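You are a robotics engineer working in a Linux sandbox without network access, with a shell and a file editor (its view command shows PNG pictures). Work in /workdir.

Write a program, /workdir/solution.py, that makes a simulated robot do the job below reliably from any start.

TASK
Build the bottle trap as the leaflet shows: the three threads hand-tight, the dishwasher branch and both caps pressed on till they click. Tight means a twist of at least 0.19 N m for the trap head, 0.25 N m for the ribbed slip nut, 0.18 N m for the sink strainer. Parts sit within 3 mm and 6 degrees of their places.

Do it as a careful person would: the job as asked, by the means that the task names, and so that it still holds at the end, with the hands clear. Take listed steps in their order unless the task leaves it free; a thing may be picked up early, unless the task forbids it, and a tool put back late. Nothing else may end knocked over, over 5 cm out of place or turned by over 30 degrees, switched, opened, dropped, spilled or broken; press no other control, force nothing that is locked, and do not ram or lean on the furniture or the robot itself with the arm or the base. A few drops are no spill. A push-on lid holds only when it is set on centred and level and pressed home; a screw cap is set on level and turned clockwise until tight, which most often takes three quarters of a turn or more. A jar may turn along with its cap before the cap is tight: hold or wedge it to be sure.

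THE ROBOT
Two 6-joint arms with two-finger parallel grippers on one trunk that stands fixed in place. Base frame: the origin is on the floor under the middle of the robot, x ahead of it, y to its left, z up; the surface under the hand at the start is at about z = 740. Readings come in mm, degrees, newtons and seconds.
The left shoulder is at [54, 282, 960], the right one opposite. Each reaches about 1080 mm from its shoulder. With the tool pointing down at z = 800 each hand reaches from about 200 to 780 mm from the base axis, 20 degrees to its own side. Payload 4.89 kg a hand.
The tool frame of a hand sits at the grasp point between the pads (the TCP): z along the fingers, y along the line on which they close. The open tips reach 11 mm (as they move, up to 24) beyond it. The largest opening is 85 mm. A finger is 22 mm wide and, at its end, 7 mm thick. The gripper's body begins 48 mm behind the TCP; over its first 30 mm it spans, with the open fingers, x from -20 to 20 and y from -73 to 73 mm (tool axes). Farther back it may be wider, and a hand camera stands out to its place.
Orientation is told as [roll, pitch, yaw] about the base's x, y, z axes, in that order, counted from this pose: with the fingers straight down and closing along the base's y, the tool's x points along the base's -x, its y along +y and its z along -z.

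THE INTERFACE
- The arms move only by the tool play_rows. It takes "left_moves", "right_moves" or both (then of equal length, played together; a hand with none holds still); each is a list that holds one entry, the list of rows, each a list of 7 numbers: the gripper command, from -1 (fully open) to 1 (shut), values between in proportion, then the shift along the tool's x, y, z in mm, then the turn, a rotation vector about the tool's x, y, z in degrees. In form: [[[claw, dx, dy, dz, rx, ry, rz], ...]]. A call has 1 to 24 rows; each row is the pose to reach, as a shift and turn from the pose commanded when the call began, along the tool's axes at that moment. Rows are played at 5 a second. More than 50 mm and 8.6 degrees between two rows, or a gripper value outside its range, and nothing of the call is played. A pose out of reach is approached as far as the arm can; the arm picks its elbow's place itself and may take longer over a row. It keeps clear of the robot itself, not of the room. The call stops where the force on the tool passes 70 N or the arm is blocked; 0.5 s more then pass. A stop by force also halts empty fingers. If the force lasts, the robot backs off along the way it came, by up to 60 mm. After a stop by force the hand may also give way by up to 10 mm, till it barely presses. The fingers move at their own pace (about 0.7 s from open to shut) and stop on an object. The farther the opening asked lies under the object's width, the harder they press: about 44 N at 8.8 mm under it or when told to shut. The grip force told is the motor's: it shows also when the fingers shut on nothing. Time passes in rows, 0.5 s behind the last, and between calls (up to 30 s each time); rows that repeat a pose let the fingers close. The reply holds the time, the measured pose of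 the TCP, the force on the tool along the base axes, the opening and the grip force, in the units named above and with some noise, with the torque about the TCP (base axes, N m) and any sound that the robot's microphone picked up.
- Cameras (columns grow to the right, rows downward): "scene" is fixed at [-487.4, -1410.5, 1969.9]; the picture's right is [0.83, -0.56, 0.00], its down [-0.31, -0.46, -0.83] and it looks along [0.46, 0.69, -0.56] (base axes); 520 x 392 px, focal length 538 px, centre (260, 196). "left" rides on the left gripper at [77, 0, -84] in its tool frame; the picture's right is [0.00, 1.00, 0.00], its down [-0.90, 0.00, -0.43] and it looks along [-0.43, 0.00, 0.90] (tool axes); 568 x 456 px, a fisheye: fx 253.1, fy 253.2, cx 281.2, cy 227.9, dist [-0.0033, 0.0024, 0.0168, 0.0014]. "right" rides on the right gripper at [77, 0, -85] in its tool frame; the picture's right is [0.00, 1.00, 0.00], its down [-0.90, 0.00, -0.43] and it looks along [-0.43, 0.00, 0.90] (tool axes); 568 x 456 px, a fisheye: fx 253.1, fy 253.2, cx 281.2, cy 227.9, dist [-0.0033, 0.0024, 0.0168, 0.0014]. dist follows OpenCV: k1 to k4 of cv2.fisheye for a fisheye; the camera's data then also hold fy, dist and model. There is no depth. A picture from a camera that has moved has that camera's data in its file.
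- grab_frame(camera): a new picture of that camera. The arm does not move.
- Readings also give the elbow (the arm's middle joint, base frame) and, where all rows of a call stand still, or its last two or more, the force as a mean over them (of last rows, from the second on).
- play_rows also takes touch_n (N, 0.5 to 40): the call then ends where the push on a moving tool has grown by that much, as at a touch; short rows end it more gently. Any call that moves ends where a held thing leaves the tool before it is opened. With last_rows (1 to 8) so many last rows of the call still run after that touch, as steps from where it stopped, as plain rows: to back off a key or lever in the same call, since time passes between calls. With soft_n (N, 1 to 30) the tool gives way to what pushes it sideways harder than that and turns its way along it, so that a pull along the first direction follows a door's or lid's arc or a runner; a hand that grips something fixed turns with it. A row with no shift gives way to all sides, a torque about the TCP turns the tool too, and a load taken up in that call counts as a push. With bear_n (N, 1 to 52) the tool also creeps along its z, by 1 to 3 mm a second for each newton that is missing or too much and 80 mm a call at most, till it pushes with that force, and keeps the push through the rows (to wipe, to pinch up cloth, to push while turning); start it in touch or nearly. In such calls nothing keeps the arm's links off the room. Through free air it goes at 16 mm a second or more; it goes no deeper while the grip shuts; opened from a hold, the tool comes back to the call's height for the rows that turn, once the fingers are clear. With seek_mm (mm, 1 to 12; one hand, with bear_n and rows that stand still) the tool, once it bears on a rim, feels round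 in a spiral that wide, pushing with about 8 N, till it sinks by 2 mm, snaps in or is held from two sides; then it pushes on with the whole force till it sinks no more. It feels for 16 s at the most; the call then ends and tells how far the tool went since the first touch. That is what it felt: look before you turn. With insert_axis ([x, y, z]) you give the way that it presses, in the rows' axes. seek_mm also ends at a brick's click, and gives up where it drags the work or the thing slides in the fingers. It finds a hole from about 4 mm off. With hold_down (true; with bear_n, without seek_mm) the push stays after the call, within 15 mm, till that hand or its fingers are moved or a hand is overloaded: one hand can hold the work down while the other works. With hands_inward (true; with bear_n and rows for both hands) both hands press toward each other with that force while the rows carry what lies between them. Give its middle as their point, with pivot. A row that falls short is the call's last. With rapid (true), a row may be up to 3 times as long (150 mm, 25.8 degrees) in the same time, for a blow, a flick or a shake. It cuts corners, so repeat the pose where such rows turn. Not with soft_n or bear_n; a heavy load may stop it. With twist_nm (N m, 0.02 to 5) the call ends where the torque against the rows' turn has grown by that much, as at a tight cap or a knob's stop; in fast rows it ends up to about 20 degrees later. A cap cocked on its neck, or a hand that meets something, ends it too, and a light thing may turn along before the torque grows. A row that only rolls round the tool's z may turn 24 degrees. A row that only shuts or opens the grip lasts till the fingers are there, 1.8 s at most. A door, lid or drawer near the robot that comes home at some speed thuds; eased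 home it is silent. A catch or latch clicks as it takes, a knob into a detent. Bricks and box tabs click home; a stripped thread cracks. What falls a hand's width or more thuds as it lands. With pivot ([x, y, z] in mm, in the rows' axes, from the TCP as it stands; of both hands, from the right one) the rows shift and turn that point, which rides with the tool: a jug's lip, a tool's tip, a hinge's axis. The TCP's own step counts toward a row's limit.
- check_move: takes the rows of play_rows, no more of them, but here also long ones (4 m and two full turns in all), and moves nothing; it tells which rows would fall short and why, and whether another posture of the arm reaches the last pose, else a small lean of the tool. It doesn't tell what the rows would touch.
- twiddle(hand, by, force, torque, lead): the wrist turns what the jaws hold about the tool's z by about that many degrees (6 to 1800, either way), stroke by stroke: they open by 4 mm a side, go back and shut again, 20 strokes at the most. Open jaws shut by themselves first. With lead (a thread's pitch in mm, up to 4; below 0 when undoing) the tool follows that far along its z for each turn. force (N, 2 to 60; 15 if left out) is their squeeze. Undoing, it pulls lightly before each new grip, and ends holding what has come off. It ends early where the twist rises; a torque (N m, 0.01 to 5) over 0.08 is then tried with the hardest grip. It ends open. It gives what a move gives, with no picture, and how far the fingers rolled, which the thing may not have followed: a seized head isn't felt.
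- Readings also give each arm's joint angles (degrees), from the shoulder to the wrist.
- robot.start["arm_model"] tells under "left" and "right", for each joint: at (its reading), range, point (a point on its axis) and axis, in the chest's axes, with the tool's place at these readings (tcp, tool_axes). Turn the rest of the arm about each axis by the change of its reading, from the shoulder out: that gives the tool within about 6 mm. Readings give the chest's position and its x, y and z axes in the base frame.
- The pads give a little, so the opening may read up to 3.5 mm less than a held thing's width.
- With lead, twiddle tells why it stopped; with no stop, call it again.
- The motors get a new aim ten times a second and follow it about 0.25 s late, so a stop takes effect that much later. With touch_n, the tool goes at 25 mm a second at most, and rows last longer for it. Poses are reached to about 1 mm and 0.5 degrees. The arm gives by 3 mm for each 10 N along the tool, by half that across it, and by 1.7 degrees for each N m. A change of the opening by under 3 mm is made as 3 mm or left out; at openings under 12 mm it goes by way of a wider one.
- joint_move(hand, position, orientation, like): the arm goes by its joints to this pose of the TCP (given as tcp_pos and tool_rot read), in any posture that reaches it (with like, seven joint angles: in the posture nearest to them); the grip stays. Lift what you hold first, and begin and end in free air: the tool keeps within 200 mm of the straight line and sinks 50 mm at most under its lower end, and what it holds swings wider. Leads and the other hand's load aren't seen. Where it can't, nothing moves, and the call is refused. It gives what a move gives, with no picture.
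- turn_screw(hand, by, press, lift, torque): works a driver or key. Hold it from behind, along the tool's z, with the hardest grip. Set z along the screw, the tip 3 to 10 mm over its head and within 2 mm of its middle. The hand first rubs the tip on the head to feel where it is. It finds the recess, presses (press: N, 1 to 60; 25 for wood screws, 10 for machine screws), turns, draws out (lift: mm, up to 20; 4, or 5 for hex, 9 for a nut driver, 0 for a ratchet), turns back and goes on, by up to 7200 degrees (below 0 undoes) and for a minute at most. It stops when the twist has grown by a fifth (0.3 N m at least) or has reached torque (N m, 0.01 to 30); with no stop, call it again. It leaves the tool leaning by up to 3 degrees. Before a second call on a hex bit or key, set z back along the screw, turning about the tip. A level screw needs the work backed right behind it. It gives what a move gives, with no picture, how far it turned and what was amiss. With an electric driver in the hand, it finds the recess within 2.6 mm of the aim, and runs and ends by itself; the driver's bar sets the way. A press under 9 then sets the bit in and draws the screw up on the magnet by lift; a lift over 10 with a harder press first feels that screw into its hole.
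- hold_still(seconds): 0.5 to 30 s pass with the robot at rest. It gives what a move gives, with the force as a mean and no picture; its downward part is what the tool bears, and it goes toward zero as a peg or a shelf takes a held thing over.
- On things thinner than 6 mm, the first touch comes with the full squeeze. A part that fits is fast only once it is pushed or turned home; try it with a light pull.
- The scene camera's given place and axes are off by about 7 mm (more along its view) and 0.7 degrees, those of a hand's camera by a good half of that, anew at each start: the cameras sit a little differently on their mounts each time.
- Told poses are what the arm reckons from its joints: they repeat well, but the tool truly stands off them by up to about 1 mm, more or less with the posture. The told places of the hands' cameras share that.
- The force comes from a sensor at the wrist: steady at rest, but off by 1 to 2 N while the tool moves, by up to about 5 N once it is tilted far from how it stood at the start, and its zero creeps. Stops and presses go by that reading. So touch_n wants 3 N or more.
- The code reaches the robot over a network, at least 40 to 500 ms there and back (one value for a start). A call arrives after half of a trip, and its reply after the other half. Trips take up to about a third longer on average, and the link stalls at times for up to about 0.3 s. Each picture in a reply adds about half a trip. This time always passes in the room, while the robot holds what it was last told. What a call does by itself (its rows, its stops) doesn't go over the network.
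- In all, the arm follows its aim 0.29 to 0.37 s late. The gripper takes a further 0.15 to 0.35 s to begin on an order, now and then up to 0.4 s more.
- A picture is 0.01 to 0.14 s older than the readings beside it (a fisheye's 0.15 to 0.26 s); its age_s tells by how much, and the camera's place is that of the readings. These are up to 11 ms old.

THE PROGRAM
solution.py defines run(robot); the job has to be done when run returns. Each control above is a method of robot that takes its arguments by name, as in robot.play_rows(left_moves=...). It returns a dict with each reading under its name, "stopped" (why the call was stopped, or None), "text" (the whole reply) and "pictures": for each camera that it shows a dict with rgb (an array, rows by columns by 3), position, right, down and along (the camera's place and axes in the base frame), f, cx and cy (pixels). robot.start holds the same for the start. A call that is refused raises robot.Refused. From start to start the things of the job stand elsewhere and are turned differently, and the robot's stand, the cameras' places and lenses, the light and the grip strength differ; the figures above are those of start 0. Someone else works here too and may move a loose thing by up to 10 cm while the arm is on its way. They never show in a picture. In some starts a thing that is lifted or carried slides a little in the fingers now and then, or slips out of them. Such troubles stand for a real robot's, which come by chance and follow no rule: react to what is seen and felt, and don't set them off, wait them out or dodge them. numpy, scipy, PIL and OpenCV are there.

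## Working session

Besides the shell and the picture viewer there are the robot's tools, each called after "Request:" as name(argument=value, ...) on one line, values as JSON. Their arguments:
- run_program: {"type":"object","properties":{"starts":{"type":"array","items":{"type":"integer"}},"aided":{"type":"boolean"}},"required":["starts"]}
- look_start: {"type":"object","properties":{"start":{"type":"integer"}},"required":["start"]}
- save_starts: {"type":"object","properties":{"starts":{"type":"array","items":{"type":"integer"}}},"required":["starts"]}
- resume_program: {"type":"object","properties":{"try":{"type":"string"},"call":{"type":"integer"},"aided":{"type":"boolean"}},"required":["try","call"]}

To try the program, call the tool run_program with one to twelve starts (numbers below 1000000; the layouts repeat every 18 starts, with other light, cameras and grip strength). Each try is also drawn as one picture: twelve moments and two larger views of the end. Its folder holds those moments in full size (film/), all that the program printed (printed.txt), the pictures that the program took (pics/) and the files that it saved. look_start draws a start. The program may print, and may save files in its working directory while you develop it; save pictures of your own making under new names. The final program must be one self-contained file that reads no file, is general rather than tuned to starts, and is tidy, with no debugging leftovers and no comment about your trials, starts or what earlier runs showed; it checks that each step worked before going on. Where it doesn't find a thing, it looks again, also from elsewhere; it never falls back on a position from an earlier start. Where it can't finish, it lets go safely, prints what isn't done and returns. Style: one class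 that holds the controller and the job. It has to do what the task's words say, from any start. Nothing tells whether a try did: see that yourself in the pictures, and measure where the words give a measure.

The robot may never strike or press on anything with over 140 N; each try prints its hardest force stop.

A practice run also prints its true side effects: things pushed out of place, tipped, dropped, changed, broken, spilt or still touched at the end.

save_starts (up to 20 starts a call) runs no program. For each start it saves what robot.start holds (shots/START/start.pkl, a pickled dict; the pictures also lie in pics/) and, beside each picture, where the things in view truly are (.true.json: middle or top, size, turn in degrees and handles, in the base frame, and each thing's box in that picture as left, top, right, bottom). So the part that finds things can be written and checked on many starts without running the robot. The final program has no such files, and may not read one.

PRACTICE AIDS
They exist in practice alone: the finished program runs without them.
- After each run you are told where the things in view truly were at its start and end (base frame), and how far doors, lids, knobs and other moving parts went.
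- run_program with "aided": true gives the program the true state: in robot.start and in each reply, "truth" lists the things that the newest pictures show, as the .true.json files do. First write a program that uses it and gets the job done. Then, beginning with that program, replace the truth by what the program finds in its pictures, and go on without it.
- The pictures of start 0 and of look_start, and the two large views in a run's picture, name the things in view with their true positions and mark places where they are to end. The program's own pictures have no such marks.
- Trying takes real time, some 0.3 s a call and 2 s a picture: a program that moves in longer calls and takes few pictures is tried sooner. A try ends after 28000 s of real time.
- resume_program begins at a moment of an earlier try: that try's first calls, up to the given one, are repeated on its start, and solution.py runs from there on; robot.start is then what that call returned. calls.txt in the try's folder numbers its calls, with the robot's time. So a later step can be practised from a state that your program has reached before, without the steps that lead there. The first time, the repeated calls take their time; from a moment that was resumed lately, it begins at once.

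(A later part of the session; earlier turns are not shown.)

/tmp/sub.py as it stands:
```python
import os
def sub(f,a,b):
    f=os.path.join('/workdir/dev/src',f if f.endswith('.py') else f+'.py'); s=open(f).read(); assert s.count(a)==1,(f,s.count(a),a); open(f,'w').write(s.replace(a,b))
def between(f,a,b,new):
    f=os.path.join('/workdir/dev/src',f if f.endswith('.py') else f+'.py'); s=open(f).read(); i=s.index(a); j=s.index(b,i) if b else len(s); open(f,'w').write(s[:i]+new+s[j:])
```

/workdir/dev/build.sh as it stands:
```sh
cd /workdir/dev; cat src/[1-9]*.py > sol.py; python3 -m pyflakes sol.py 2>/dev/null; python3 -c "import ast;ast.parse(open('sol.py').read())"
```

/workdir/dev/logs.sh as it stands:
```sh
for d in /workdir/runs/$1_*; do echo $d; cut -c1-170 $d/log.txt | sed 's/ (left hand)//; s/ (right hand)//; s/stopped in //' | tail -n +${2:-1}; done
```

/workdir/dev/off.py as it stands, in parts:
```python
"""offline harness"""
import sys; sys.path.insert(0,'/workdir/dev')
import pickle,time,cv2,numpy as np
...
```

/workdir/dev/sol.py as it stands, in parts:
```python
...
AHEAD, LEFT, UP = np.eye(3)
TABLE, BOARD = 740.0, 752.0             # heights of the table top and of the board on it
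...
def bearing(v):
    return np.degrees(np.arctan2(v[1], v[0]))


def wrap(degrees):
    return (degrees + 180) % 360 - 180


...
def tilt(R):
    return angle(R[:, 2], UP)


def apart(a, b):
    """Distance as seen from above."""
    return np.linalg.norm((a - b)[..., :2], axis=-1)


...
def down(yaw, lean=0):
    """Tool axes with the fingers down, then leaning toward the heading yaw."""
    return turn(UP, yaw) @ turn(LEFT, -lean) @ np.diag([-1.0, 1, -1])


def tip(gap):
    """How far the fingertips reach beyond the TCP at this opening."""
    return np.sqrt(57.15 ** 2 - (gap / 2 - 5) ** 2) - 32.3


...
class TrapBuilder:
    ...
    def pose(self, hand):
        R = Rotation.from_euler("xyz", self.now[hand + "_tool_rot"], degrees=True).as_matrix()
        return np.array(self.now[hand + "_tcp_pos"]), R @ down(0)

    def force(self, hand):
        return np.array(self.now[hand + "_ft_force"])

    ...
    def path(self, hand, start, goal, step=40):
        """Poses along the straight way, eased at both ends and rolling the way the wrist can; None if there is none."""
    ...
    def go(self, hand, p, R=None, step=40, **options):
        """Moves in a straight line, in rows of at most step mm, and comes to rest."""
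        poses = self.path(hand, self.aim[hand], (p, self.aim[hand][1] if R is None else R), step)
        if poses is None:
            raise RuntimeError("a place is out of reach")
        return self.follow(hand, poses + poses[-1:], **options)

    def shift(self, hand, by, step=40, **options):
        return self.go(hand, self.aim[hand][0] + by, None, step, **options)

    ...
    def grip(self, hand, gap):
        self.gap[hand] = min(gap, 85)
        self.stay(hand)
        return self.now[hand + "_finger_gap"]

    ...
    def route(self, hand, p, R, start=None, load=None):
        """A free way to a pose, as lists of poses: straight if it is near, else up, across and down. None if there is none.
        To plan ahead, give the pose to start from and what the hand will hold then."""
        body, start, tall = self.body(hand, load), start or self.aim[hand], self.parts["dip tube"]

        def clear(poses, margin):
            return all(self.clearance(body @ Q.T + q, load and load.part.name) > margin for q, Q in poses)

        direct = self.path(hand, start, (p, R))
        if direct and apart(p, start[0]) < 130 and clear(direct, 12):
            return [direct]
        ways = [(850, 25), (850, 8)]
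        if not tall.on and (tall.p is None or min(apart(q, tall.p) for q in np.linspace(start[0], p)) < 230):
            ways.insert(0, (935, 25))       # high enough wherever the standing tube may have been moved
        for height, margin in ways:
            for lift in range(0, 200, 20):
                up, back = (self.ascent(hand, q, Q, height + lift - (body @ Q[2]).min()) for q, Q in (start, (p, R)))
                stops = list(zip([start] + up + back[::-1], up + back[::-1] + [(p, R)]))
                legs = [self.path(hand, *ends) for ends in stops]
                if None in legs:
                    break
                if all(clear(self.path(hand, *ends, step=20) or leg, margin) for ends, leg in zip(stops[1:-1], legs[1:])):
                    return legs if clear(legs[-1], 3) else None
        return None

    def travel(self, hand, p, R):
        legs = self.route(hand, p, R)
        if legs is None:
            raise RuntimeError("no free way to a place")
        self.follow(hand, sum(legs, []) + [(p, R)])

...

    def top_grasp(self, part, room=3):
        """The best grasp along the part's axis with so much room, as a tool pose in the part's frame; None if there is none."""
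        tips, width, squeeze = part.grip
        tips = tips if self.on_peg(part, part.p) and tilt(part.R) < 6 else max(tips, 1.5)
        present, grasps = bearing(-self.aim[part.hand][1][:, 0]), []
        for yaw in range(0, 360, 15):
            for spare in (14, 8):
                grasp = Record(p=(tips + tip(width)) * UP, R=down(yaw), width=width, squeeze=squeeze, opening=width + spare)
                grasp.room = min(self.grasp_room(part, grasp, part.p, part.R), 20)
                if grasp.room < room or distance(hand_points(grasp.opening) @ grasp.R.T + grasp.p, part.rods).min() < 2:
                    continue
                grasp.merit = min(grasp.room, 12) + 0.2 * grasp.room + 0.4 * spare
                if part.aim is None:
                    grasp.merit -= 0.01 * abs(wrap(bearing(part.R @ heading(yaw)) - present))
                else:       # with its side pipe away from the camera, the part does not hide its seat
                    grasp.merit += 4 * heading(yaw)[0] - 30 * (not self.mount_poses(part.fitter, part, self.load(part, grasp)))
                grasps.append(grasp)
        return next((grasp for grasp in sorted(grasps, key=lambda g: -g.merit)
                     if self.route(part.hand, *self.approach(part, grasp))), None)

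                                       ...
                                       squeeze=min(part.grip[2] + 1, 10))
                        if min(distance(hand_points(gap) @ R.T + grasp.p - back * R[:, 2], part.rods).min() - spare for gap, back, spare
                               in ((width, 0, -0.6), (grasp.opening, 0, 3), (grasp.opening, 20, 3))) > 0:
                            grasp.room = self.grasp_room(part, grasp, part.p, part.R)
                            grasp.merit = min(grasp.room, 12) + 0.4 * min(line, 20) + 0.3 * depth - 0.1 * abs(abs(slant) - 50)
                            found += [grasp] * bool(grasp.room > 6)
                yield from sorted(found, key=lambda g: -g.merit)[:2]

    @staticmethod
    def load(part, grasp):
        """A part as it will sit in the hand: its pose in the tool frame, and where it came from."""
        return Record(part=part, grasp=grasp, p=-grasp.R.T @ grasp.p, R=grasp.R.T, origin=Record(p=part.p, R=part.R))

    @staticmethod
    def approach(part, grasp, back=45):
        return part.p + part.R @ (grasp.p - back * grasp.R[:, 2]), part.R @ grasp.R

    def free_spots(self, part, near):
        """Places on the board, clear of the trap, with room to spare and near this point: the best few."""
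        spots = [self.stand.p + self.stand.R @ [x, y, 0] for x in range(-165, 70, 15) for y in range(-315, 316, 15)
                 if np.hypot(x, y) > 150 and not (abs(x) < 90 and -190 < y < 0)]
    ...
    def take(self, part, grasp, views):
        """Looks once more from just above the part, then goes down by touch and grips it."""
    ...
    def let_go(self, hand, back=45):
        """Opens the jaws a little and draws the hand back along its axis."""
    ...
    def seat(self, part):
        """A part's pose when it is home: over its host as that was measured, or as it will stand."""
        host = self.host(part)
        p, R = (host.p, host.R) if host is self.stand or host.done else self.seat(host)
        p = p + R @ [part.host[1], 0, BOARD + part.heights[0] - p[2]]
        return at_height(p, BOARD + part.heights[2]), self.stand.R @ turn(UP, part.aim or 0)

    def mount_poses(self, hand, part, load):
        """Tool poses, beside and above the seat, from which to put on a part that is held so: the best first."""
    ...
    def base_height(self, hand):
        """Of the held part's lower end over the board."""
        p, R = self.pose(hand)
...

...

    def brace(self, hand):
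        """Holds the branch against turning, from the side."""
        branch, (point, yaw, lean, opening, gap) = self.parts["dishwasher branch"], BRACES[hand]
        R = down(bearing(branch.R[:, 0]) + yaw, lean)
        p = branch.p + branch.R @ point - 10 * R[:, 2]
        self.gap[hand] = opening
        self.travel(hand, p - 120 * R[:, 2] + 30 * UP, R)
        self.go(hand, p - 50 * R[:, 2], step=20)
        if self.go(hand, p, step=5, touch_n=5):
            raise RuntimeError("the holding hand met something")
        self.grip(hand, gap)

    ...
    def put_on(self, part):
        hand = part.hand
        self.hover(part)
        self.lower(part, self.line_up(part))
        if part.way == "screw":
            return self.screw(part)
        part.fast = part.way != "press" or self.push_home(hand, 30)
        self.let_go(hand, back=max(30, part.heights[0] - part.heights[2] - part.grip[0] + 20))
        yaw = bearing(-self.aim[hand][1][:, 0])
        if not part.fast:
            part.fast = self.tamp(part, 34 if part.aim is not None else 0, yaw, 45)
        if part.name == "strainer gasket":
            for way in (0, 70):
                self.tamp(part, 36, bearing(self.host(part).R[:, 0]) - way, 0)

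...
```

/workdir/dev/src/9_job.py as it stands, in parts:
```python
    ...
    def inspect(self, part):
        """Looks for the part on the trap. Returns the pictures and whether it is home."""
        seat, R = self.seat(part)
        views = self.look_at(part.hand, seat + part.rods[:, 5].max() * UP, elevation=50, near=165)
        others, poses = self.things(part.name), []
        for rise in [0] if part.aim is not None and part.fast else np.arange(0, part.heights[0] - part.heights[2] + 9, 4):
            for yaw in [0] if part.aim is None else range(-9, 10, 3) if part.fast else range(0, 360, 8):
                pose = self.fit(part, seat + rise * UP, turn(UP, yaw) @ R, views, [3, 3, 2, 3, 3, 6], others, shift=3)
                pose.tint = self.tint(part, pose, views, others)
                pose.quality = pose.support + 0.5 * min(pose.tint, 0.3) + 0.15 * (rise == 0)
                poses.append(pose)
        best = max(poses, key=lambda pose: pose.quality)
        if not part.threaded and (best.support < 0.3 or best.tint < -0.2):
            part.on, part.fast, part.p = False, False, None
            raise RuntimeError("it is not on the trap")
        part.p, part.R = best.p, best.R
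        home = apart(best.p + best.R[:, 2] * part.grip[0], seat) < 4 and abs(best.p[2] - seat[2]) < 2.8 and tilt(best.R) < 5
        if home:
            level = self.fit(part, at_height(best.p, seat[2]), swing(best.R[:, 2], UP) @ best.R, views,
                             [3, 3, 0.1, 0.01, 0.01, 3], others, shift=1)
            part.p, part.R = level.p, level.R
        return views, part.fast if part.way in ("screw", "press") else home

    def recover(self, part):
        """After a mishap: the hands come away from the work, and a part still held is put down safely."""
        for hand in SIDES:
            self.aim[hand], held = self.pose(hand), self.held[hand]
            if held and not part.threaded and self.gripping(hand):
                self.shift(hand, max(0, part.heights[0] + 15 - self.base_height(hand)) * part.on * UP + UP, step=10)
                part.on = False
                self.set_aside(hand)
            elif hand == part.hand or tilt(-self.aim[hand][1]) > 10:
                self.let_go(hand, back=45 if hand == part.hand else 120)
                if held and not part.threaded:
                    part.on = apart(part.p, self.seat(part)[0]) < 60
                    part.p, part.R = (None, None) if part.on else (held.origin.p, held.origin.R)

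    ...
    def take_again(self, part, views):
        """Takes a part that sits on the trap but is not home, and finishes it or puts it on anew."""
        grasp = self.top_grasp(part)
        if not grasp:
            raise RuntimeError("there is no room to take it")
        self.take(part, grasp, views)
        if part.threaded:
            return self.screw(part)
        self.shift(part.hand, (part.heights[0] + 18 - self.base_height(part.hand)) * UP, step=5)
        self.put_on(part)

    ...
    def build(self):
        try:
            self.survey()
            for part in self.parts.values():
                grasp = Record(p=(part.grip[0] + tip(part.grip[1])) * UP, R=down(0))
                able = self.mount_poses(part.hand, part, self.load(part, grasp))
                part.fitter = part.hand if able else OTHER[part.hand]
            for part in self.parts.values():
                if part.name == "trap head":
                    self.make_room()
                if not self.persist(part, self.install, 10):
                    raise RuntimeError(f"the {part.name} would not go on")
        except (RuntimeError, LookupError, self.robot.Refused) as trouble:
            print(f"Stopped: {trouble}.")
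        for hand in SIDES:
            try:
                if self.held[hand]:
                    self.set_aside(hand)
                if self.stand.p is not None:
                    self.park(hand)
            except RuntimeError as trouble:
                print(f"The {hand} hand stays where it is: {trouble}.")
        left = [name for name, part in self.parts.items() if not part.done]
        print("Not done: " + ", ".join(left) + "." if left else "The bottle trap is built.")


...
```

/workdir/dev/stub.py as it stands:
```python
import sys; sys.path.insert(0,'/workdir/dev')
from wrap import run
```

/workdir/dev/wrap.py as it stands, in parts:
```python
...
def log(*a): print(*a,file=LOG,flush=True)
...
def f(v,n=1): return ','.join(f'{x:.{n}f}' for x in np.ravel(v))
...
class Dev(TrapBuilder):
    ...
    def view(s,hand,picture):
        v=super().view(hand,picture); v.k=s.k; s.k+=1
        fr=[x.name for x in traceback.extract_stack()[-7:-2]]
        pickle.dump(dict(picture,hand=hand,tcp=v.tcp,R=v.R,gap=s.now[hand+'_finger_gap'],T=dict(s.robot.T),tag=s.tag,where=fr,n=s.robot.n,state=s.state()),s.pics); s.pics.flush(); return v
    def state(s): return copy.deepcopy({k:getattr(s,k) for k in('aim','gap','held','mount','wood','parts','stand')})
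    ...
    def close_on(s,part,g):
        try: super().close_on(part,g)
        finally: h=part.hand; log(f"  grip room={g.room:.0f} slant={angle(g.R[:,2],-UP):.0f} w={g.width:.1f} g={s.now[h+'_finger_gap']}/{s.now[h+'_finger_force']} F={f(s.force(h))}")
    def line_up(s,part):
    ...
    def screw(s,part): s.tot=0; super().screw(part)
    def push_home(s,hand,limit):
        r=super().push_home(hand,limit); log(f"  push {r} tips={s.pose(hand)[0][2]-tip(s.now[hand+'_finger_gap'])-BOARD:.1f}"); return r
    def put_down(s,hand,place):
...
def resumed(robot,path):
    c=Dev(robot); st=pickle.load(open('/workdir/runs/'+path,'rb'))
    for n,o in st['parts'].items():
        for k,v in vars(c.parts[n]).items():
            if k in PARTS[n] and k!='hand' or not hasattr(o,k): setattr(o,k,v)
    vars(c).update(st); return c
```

View /workdir/runs/026_start200/film.png

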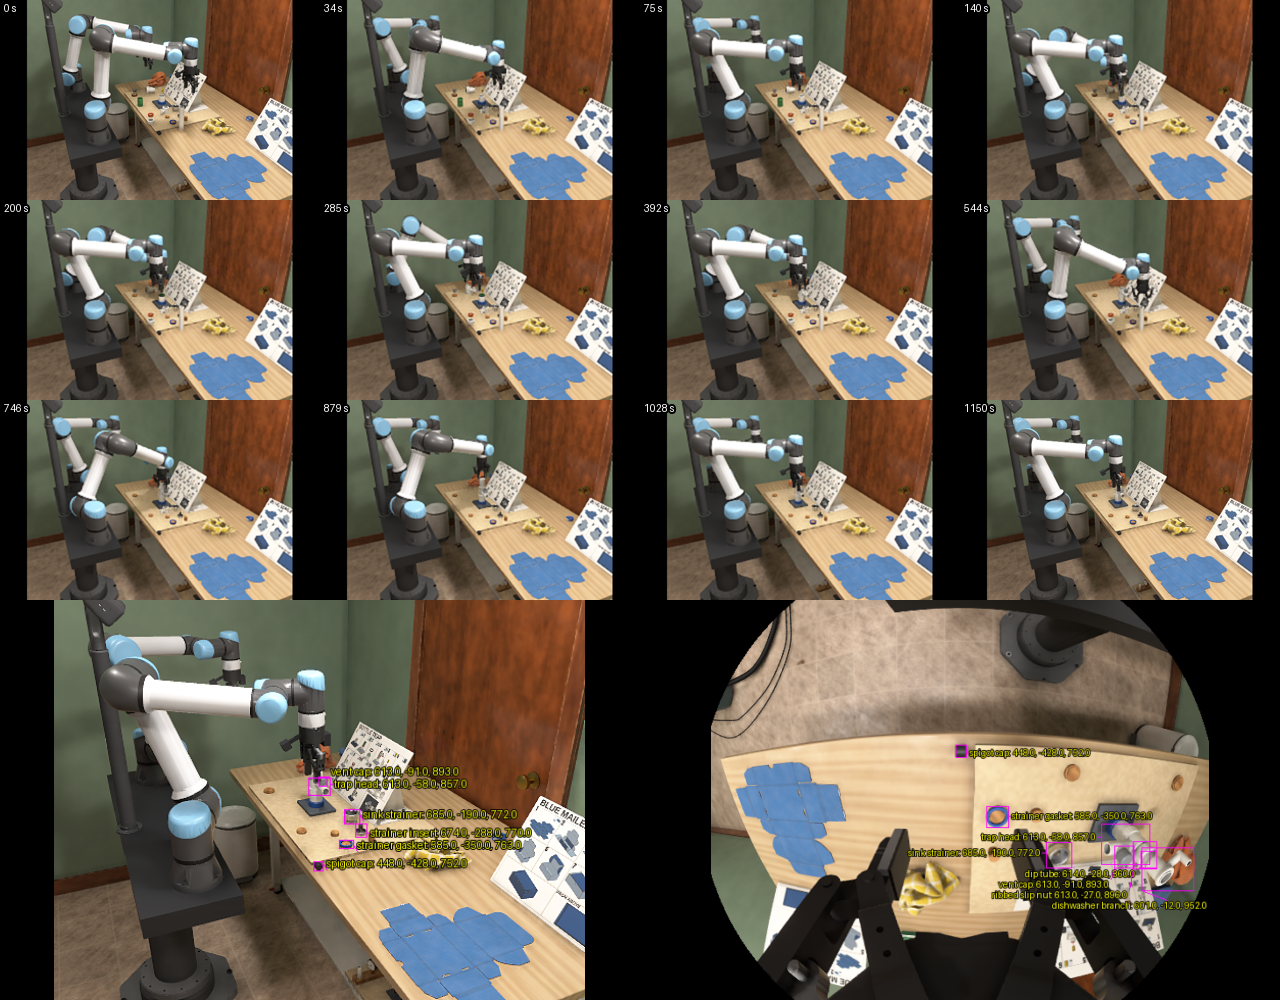

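```bash
cd /workdir; sed -n '438,462p' runs/026_start200/calls.txt | cut -c1-170
```

```text
438 848.8 s play_rows
439 849.9 s play_rows
440 851.0 s play_rows
441 852.1 s play_rows
442 853.2 s play_rows
443 854.4 s play_rows
444 855.5 s play_rows
445 856.5 s play_rows
446 857.6 s play_rows
447 858.7 s play_rows
448 859.9 s play_rows
449 861.0 s play_rows
450 862.9 s play_rows
451 864.4 s play_rows
452 865.7 s play_rows
453 866.8 s play_rows
454 867.9 s play_rows
455 871.0 s play_rows
456 872.0 s play_rows
457 873.2 s play_rows
458 874.2 s play_rows
459 876.6 s play_rows
460 877.9 s play_rows
461 879.4 s play_rows
462 880.9 s play_rows
```

```bash
cd /workdir; cat > solution.py <<'E'
import sys; sys.path.insert(0,'/workdir/dev')
from wrap import *
def run(robot):
    c=Dev(robot); h='right'; c.gap[h]=37.8
    log(robot.start['text'])
    for i in range(9):
        c.shift(h,-2*UP); log(f(c.pose(h)[0]),f(c.force(h)),c.now[h+'_finger_gap'],c.now[h+'_finger_force'],repr(c.now['text'].partition('heard')[2][:60]))
E
```

```text
(no output)
```

Request:
resume_program(try="026_start200", call=433, aided=true)

```text
start 200: the program ran to its end; ended at 851 s after 9 calls; force stops 0; side effects: trap branch is still touched; picture: runs/027_start200/film.png
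truly, at the start (base frame, mm): catch cup middle [473.0, -3.0, 785.0], turned 76.0 degrees; bowl seal middle [495.0, 200.0, 763.0], turned -90.0 degrees; vent float middle [745.0, 182.0, 764.0], turned -13.0 degrees; dip tube middle [611.0, -423.0, 822.0], turned -129.0 degrees; slip washer middle [485.0, -190.0, 764.0], turned -90.0 degrees; strainer gasket middle [585.0, -350.0, 763.0], turned -90.0 degrees; strainer insert middle [674.0, -288.0, 770.0], turned -164.0 degrees; trap head middle [644.0, 231.0, 775.0], turned 80.0 degrees; vent cap middle [523.0, 278.0, 765.0], turned 49.0 degrees; ribbed slip nut middle [449.0, -280.0, 763.0], turned -34.0 degrees; dishwasher branch middle [589.0, -196.0, 779.0], turned 31.0 degrees; spigot cap middle [448.0, -428.0, 752.0], turned -179.0 degrees; sink strainer middle [685.0, -190.0, 772.0], turned -90.0 degrees; trap bowl stand middle [635.0, -50.0, 791.0], turned -90.0 degrees; trap parts board middle [690.0, -50.0, 761.0], turned -90.0 degrees; leaflet middle [839.0, -50.0, 885.0], turned -90.0 degrees
truly, at the end (base frame, mm): catch cup middle [635.0, -50.0, 807.0], turned 172.0 degrees; bowl seal middle [636.0, -50.0, 833.0], turned -86.0 degrees; vent float middle [636.0, -114.0, 887.0], turned -169.0 degrees; dip tube middle [636.0, -50.0, 859.0], turned 8.0 degrees; slip washer middle [636.0, -50.0, 898.0], turned 38.0 degrees; strainer gasket middle [585.0, -350.0, 763.0], turned -90.0 degrees; strainer insert middle [674.0, -288.0, 770.0], turned -164.0 degrees; trap head middle [636.0, -81.0, 857.0], turned -90.0 degrees; vent cap middle [636.0, -114.0, 893.0], turned -75.0 degrees; ribbed slip nut middle [636.0, -50.0, 896.0], turned 76.0 degrees; dishwasher branch middle [635.0, -29.0, 957.0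], turned -88.0 degrees; spigot cap middle [448.0, -428.0, 752.0], turned -179.0 degrees; sink strainer middle [685.0, -190.0, 772.0], turned -90.0 degrees; trap bowl stand middle [636.0, -50.0, 791.0], turned -90.0 degrees; trap parts board middle [690.0, -50.0, 761.0], turned -90.0 degrees; leaflet middle [841.0, -49.0, 885.0], turned -90.0 degrees
```

```bash
cd /workdir; cat runs/027_*/log.txt | cut -c1-200;  sed -n '426,437p' runs/026_start200/calls.txt | tr '\n' ';'
```

```text
time_s: 841.5
left_tcp_pos: [430.3, 429.2, 1080.2]
left_tool_rot: [-0.1, 0.1, 0.0]
left_ft_force: [-0.1, 0.2, 0.9]
left_moment: [-0.02, 0.01, 0.01]
left_finger_gap: 44.8
left_finger_force: 0.0
left_joint angles: [-22.6, -19.9, 0.0, 115.3, 95.3, 90.0, -22.6]
left_elbow: [-71.0, 357.9, 1360.2]
right_tcp_pos: [635.4, -48.5, 1010.5]
right_tool_rot: [-0.2, 0.1, 92.8]
right_ft_force: [1.0, 0.3, -0.2]
right_moment: [-0.07, 0.13, 0.02]
right_finger_gap: 48.0
right_finger_force: 28.0
right_joint angles: [21.6, 26.5, 0.0, 76.5, 103.1, 90.2, -71.1]
right_elbow: [233.0, -344.0, 1340.1]
right joints allow a turn about the tool's z of: [240.0, -100.0]
chest position: [-0.0, 0.0, 960.0]
chest axes: [[1.0, 0.0, 0.0], [0.0, 1.0, 0.0], [0.0, 0.0, 1.0]]
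635.2,-48.2,1007.9 0.8,-0.1,0.2 48.0 28.7 ''
635.5,-48.2,1006.3 0.6,0.5,0.0 48.0 28.0 ''
635.6,-48.3,1003.8 1.2,0.2,0.0 48.0 27.6 ''
635.5,-48.1,1002.3 1.0,0.3,0.0 48.0 28.6 ''
635.4,-48.1,999.9 0.3,-0.2,-0.2 48.0 28.4 ''
635.6,-48.3,998.5 1.2,-0.1,0.0 48.0 28.4 ''
635.4,-48.3,995.9 0.6,-0.2,0.5 48.0 28.3 ''
635.6,-48.2,994.2 0.7,0.6,0.2 48.0 27.9 ''
635.5,-48.2,992.2 0.1,0.3,0.3 48.0 27.9 ''
426 824.8 s play_rows;427 830.2 s play_rows;428 834.9 s play_rows;429 836.8 s play_rows;430 837.9 s play_rows;431 838.1 s grab_frame;432 840.0 s play_rows;433 841.5 s play_rows;434 844.4 s play_rows;435 845.5 s play_rows;436 846.6 s play_rows;437 847.7 s play_rows;
```

```bash
cd /workdir; sed -i "s/    log(robot.start\['text'\])/    log(robot.start['text'][-300:])/; s/range(9)/range(12)/" solution.py
```

```text
(no output)
```

Request:
resume_program(try="026_start200", call=434)

```text
start 200: the program ran to its end; ended at 858 s after 12 calls; force stops 0; side effects: trap branch is still touched; picture: runs/028_start200/film.png
truly, at the start (base frame, mm): catch cup middle [473.0, -3.0, 785.0], turned 76.0 degrees; bowl seal middle [495.0, 200.0, 763.0], turned -90.0 degrees; vent float middle [745.0, 182.0, 764.0], turned -13.0 degrees; dip tube middle [611.0, -423.0, 822.0], turned -129.0 degrees; slip washer middle [485.0, -190.0, 764.0], turned -90.0 degrees; strainer gasket middle [585.0, -350.0, 763.0], turned -90.0 degrees; strainer insert middle [674.0, -288.0, 770.0], turned -164.0 degrees; trap head middle [644.0, 231.0, 775.0], turned 80.0 degrees; vent cap middle [523.0, 278.0, 765.0], turned 49.0 degrees; ribbed slip nut middle [449.0, -280.0, 763.0], turned -34.0 degrees; dishwasher branch middle [589.0, -196.0, 779.0], turned 31.0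 degrees; spigot cap middle [448.0, -428.0, 752.0], turned -179.0 degrees; sink strainer middle [685.0, -190.0, 772.0], turned -90.0 degrees; trap bowl stand middle [635.0, -50.0, 791.0], turned -90.0 degrees; trap parts board middle [690.0, -50.0, 761.0], turned -90.0 degrees; leaflet middle [839.0, -50.0, 885.0], turned -90.0 degrees
truly, at the end (base frame, mm): dip tube middle [636.0, -49.0, 859.0], turned 8.0 degrees; strainer gasket middle [585.0, -350.0, 763.0], turned -90.0 degrees; strainer insert middle [674.0, -288.0, 770.0], turned -164.0 degrees; trap head middle [636.0, -81.0, 857.0], turned -90.0 degrees; vent cap middle [636.0, -114.0, 893.0], turned -75.0 degrees; ribbed slip nut middle [636.0, -50.0, 896.0], turned 76.0 degrees; dishwasher branch middle [636.0, -28.0, 951.0], turned -88.0 degrees; spigot cap middle [448.0, -428.0, 752.0], turned -179.0 degrees; sink strainer middle [685.0, -190.0, 772.0], turned -90.0 degrees; trap bowl stand middle [636.0, -50.0, 791.0], turned -90.0 degrees; trap parts board middle [690.0, -50.0, 761.0], turned -90.0 degrees; leaflet middle [841.0, -49.0, 885.0], turned -90.0 degrees
```

```bash
cd /workdir; cat runs/028_*/log.txt | cut -c1-200
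```

```text
about the tool's z of: [240.0, -100.0]
chest position: [-0.0, 0.0, 960.0]
chest axes: [[1.0, 0.0, 0.0], [0.0, 1.0, 0.0], [0.0, 0.0, 1.0]]
stopped in row 11 (right hand): the force on the tool changed by as much as was asked; the commanded pose now lies on the row's line, as far along as the tool got
635.5,-48.2,986.9 0.6,0.2,4.5 48.0 27.4 ''
635.6,-48.1,986.8 0.8,0.1,8.6 48.0 28.3 ''
635.7,-48.0,986.7 0.0,-0.4,10.8 48.0 27.5 ''
636.3,-48.1,986.4 -0.9,-0.8,14.7 48.0 28.3 ''
636.3,-47.7,985.8 0.0,-0.9,17.1 48.0 28.3 ''
636.8,-48.1,984.5 -0.1,-0.2,16.4 48.0 28.6 ''
636.4,-47.6,981.4 0.3,-0.9,17.2 48.0 28.1 ''
636.8,-47.7,979.4 0.1,-0.4,16.7 48.0 27.6 ''
636.3,-48.1,977.8 0.3,-0.6,16.5 47.6 27.9 ''
636.4,-47.7,975.7 -0.4,-0.7,16.1 47.6 27.9 ''
636.4,-48.2,973.4 -0.2,0.2,16.4 47.6 27.7 ''
636.4,-47.4,971.6 -0.3,-0.2,16.0 47.6 27.1 ''
```

```bash
cd /workdir; cat > /tmp/p5.py <<'E'
import sys; sys.path.insert(0,'/tmp')
from sub import *
between('8_mount','    def push_home(','    def brace(','''    def lift_off(self, part):
        """Lifts the held part clear of the trap. If it sticks there, the hand lets go instead."""
        hand = part.hand
        rise = part.heights[0] + 18 - self.base_height(hand)
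        if rise > 0 and self.shift(hand, rise * UP, step=4, touch_n=6):
            self.shift(hand, 0.3 * self.force(hand)[2] * UP)
            self.let_go(hand)
            raise RuntimeError("it sticks on the trap")
        part.on = False

    def push_home(self, hand, limit, depth):
        """Pushes down step by step till something clicks or the force reaches the limit, and tells whether either happened.
        Gives up once the hand has sunk by depth."""
        floor, done = self.pose(hand)[0][2] - depth, False
        for _ in range(16):
            done = "snap" in self.sounds or self.force(hand)[2] > limit
            if done or self.pose(hand)[0][2] < floor:
                break
            self.shift(hand, -2 * UP)
        self.shift(hand, 0.3 * max(0, self.force(hand)[2]) * UP)
        return done

    def tamp(self, part, gap, yaw, limit):
        """Presses on the top of a part with the fingertips, this far apart. Tells whether it clicked or bore the force."""
        hand, top = part.hand, self.seat(part)[0] + (part.rods[:3, 5].max() + tip(gap)) * UP
        self.gap[hand], self.sounds = gap, ""
        self.travel(hand, top + 25 * UP, down(yaw))
        self.go(hand, top + 8 * UP, step=5, touch_n=5) or self.go(hand, top - 6 * UP, step=1.5, touch_n=4)
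        home = self.pose(hand)[0][2] < top[2] + 4 and self.push_home(hand, limit, 6)
        self.go(hand, top + 25 * UP, step=10)
        return home

    def press(self, part):
        """Presses a cap or the branch home from above."""
        yaw = bearing(-self.mount_poses(part.hand, part, self.load(part, self.axial_grasp(part)))[0][1][:, 0])
        part.fast = self.tamp(part, 0 if part.aim is None else 35, yaw, 45)

''')
between('8_mount','        part.fast = part.way != "press"','        if part.name == "strainer gasket"','''        if part.way == "press":
            self.push_home(hand, 30, 4)
        part.fast = part.way != "press" or "snap" in self.sounds
        self.let_go(hand, back=max(30, part.heights[0] - part.heights[2] - part.grip[0] + 20))
        if not part.fast:
            self.press(part)
''')
sub('7_grasp','''    def top_grasp(''','''    @staticmethod
    def axial_grasp(part):
        return Record(p=(part.grip[0] + tip(part.grip[1])) * UP, R=down(0))

    def top_grasp(''')
sub('9_job','''                grasp = Record(p=(part.grip[0] + tip(part.grip[1])) * UP, R=down(0))
                able = self.mount_poses(part.hand, part, self.load(part, grasp))
''','''                able = self.mount_poses(part.hand, part, self.load(part, self.axial_grasp(part)))
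''')
sub('9_job','''                self.shift(hand, max(0, part.heights[0] + 15 - self.base_height(hand)) * part.on * UP + UP, step=10)
                part.on = False
''','''                if part.on:
                    self.lift_off(part)
''')
sub('9_job','''        self.shift(part.hand, (part.heights[0] + 18 - self.base_height(part.hand)) * UP, step=5)
''','''        self.lift_off(part)
''')
sub('9_job','''        grasp = self.top_grasp(part)
        if not grasp:
            raise RuntimeError("there is no room to take it")
        self.take(part, grasp, views)''','''        if part.way == "press" and part.p[2] < BOARD + part.heights[1] + 3 and tilt(part.R) < 6:
            return self.press(part)
        grasp = self.top_grasp(part)
        if not grasp:
            raise RuntimeError("there is no room to take it")
        self.take(part, grasp, views)''')
sub('9_job','+ 0.15 * (rise == 0)','+ 0.15 * (rise == 0) + 0.06 * (abs(wrap(yaw)) < 10)')
sub('5_room','''legs = [self.path(hand, *ends) for ends in stops]''','''legs = [self.path(hand, *ends, step=22 if ends is stops[-1] else 40) for ends in stops]''')
sub('5_room','direct = self.path(hand, start, (p, R))','direct = self.path(hand, start, (p, R), step=22)')
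s=open('/workdir/dev/wrap.py').read()
s=s.replace("def push_home(s,hand,limit):","def push_home(s,hand,limit,d):").replace("super().push_home(hand,limit)","super().push_home(hand,limit,d)").replace('push {r} tips','push {r} {"snap" in s.sounds} tips').replace('{"snap" in s.sounds}',"{'snap' in s.sounds}")
open('/workdir/dev/wrap.py','w').write(s)
E
python3 /tmp/p5.py; sh dev/build.sh; cat > dev/res.py <<'E'
import sys; sys.path.insert(0,'/workdir/dev')
from wrap import *
def run(robot):
    c=resumed(robot,'STATE'); c.survey=lambda:None; names=[n for n,p in c.parts.items() if not p.done]; P=c.persist; lim=COUNT
    def persist(part,step,n):
        if part.done: return True
        if part.name not in names[:lim]: raise RuntimeError('enough')
        return P(part,step,n)
    c.persist=persist
    if c.parts['trap head'].done: c.make_room=lambda:None
    c.build()
E
cat > dev/res.sh <<'E'
sed "s#STATE#$1/state_$2.pkl#; s/COUNT/${3:-13}/" /workdir/dev/res.py > /workdir/solution.py
E
sed -i "s/if k in PARTS\[n\] and k!='hand' or not hasattr(o,k)/if k in PARTS[n] and k!='hand' or not hasattr(o,k)/" dev/wrap.py; sed -i 's/                able = self.mount_poses(part.hand, part, self.load(part, self.axial_grasp(part)))/&/' dev/src/9_job.py; sh dev/res.sh 026_start200 410
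```

```text
(no output)
```

Request:
resume_program(try="026_start200", call=410, aided=true)

```text
start 200: the program ran to its end; ended at 1338 s after 281 calls; force stops 0; side effects: none; picture: runs/029_start200/film.png
truly, at the start (base frame, mm): catch cup middle [473.0, -3.0, 785.0], turned 76.0 degrees; bowl seal middle [495.0, 200.0, 763.0], turned -90.0 degrees; vent float middle [745.0, 182.0, 764.0], turned -13.0 degrees; dip tube middle [611.0, -423.0, 822.0], turned -129.0 degrees; slip washer middle [485.0, -190.0, 764.0], turned -90.0 degrees; strainer gasket middle [585.0, -350.0, 763.0], turned -90.0 degrees; strainer insert middle [674.0, -288.0, 770.0], turned -164.0 degrees; trap head middle [644.0, 231.0, 775.0], turned 80.0 degrees; vent cap middle [523.0, 278.0, 765.0], turned 49.0 degrees; ribbed slip nut middle [449.0, -280.0, 763.0], turned -34.0 degrees; dishwasher branch middle [589.0, -196.0, 779.0], turned 31.0 degrees; spigot cap middle [448.0, -428.0, 752.0], turned -179.0 degrees; sink strainer middle [685.0, -190.0, 772.0], turned -90.0 degrees; trap bowl stand middle [635.0, -50.0, 791.0], turned -90.0 degrees; trap parts board middle [690.0, -50.0, 761.0], turned -90.0 degrees; leaflet middle [839.0, -50.0, 885.0], turned -90.0 degrees
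truly, at the end (base frame, mm): catch cup middle [635.0, -50.0, 807.0], turned 171.0 degrees; bowl seal middle [636.0, -50.0, 833.0], turned -86.0 degrees; vent float middle [636.0, -114.0, 887.0], turned -169.0 degrees; dip tube middle [636.0, -50.0, 859.0], turned 7.0 degrees; slip washer middle [636.0, -50.0, 898.0], turned 38.0 degrees; strainer gasket middle [636.0, -49.0, 972.0], turned -92.0 degrees; strainer insert middle [636.0, -49.0, 996.0], turned -31.0 degrees; trap head middle [636.0, -81.0, 857.0], turned -90.0 degrees; vent cap middle [636.0, -114.0, 893.0], turned -75.0 degrees; ribbed slip nut middle [636.0, -50.0, 896.0], turned 76.0 degrees; dishwasher branch middle [635.0, -29.0, 951.0], turned -89.0 degrees; spigot cap middle [634.0, 6.0, 972.0], turned 71.0 degrees; sink strainer middle [636.0, -49.0, 979.0], turned -65.0 degrees
The bottle trap is built.
```

```bash
cd /workdir; sh dev/logs.sh 029 | cut -c1-130
```

```text
/workdir/runs/029_start200
== dishwasher branch call 0 pic 0 t=791.1
  located q=0.61+0.70 err=-0.4,-1.3,0.2 t0/0 y-148.7/31.0
  grip room=14 slant=0 w=47.8 g=48.0/27.9 F=0.5,0.0,1.4
  lineup held d=1.1,0.6,-0.0 tilt=0.0 true d=1,0,-0 t1 seat d=0.5,0.2 sup=0.71,0.64,0.65,0.70 tint=9.00
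  lowered z=173.3 want 173.2 touch F=0.8,0.1,1.1 
  push False False tips=207.9
  push True True tips=215.7
  inspect True d=0.3,-0.5,0.4 t=0.2 sup=0.68 tint=0.74 err=-0.2,-0.8,0.0 t0/0 y92.4/-88.0 [924.0, 978.0]
== spigot cap call 52 pic 6 t=882.9
  located q=0.77+0.49 err=-0.2,0.2,1.9 t84/90
  grip room=12 slant=60 w=23.8 g=24.4/31.9 F=0.2,-0.7,1.2
  put down spigot cap -166,-315,-0 lean 0 dz=1.4
  located q=0.79+0.69 err=-0.2,-1.5,0.3 t0/0
  grip room=17 slant=0 w=24.8 g=24.8/29.5 F=0.5,-0.1,0.5
  lineup held d=1.4,-0.1,0.0 tilt=0.0 true d=1,-0,0 t0 seat d=-0.0,0.5 sup=0.66,0.59,0.60,0.78 tint=0.59
  lowered z=211.3 want 212 touch F=1.2,0.8,1.4 
  push True True tips=218.7
  inspect True d=0.5,-0.0,0.5 t=1.4 sup=0.66 tint=0.87 err=-0.3,0.1,0.0 t0/0 [962.0, 982.0]
== strainer gasket call 117 pic 17 t=1016.1
  located q=0.71+0.78 err=0.4,-0.5,0.8 t0/0
   pinch 47.00 1.60
   pinch 47.33 0.48
  grip room=13 slant=0 w=47.8 g=47.6/0.7 F=1.1,0.4,0.8
   pinch 47.33 0.35
  lineup held d=-0.1,0.0,0.0 tilt=0.0 true d=-1,-0,0 t0 seat d=0.1,0.0 sup=0.75,0.56,0.58,0.74 tint=0.97
  lowered z=221.0 want 216 free F=0.8,-0.1,1.0 
  push True False tips=222.7
  push True False tips=222.7
  inspect True d=0.3,-0.3,0.7 t=0.8 sup=0.84 tint=0.93 err=0.5,-1.0,-0.4 t0/0 [968.0, 975.0]
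== sink strainer call 169 pic 23 t=1101.4
  located q=0.54+0.49 err=0.3,-0.5,0.4 t0/0
  grip room=10 slant=0 w=57.8 g=58.0/29.0 F=0.3,0.1,1.0
  lineup held d=-0.6,0.4,0.0 tilt=0.0 true d=-1,1,0 t0 seat d=-0.4,0.0 sup=0.54,0.50,0.51,0.73 tint=-0.14
  lowered z=213.6 want 213 touch F=0.6,0.0,1.0 
  stroke 5 tot 1084 stop Mz=-0.1 z=205.9
  stroke 13 tot 1097 stop Mz=0.03 z=202.1
  inspect True d=0.1,-0.6,0.2 t=0.6 sup=0.58 tint=0.22 err=-0.3,-0.8,0.0 t0/0 [959.0, 999.0]
== strainer insert call 249 pic 29 t=1272.9
  located q=0.76+0.62 err=0.4,-0.6,0.3 t0/0
  grip room=20 slant=0 w=16.0 g=16.0/28.9 F=0.9,-0.1,1.0
  lineup held d=0.0,-0.6,0.0 tilt=0.0 true d=1,-1,-0 t0 seat d=0.5,0.7 sup=0.62,0.58,0.61,0.63 tint=0.53
  lowered z=225.8 want 226 touch F=0.7,-0.3,1.1 
  inspect True d=-0.1,-0.4,1.2 t=1.6 sup=0.55 tint=0.95 err=-0.2,-0.0,0.2 t0/0 [978.0, 1015.0]
!! The bottle trap is built.
```

```bash
cd /workdir; for d in runs/026*; do echo -n "$(basename $d): "; awk '/^== /{n=$2 $3} /grip room/{g=$5} /stroke/{printf "%s %s(%s)%s,%s,%s  ",(n!=m?n" "g:""),$2,$4,$5,$6,$7; m=n}' $d/log.txt | sed 's/Mz=//g; s/z=//g; s/stop//g'; echo; done; cp dev/stub.py solution.py
```

```text
026_start198: traphead g=40.7/28.4 80(1070),-0.24,68.4   18(1088),-0.19,67.2  
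026_start200: traphead g=40.8/31.2 72(1061),-0.16,67.6   19(1080),-0.2,67.8  ribbedslip g=48.0/29.0 89(1079),-0.12,132.9   13(1091),-0.33,132.9  
026_start201: traphead g=40.8/34.4 71(1061),-0.17,68.5   20(1081),-0.34,68.2  ribbedslip g=48.5/32.9 88(1078),-0.15,133.1   6(1084),-0.16,133.3  sinkstrainer g=57.5/33.2 90(1080),-0.02,207.8   9(1089),0.06,207.4  
026_start203: 
026_start205: 
026_start206: 
026_start207: traphead g=40.9/40.0 71(1060),-0.14,69.2   20(1081),-0.16,69.3  
026_start208: traphead g=40.9/39.2 71(1061),-0.16,69.2   21(1081),-0.22,68.1  
026_start210: traphead g=40.8/32.1 72(1061),-0.05,68.5   20(1081),-0.26,68.6  ribbedslip g=48.3/32.0 89(1079),-0.15,133.5   6(1084),-0.03,132.7  sinkstrainer g=57.3/31.2 89(1079),-0.08,207.3   6(1085),0.01,207.3  
026_start215: 
```

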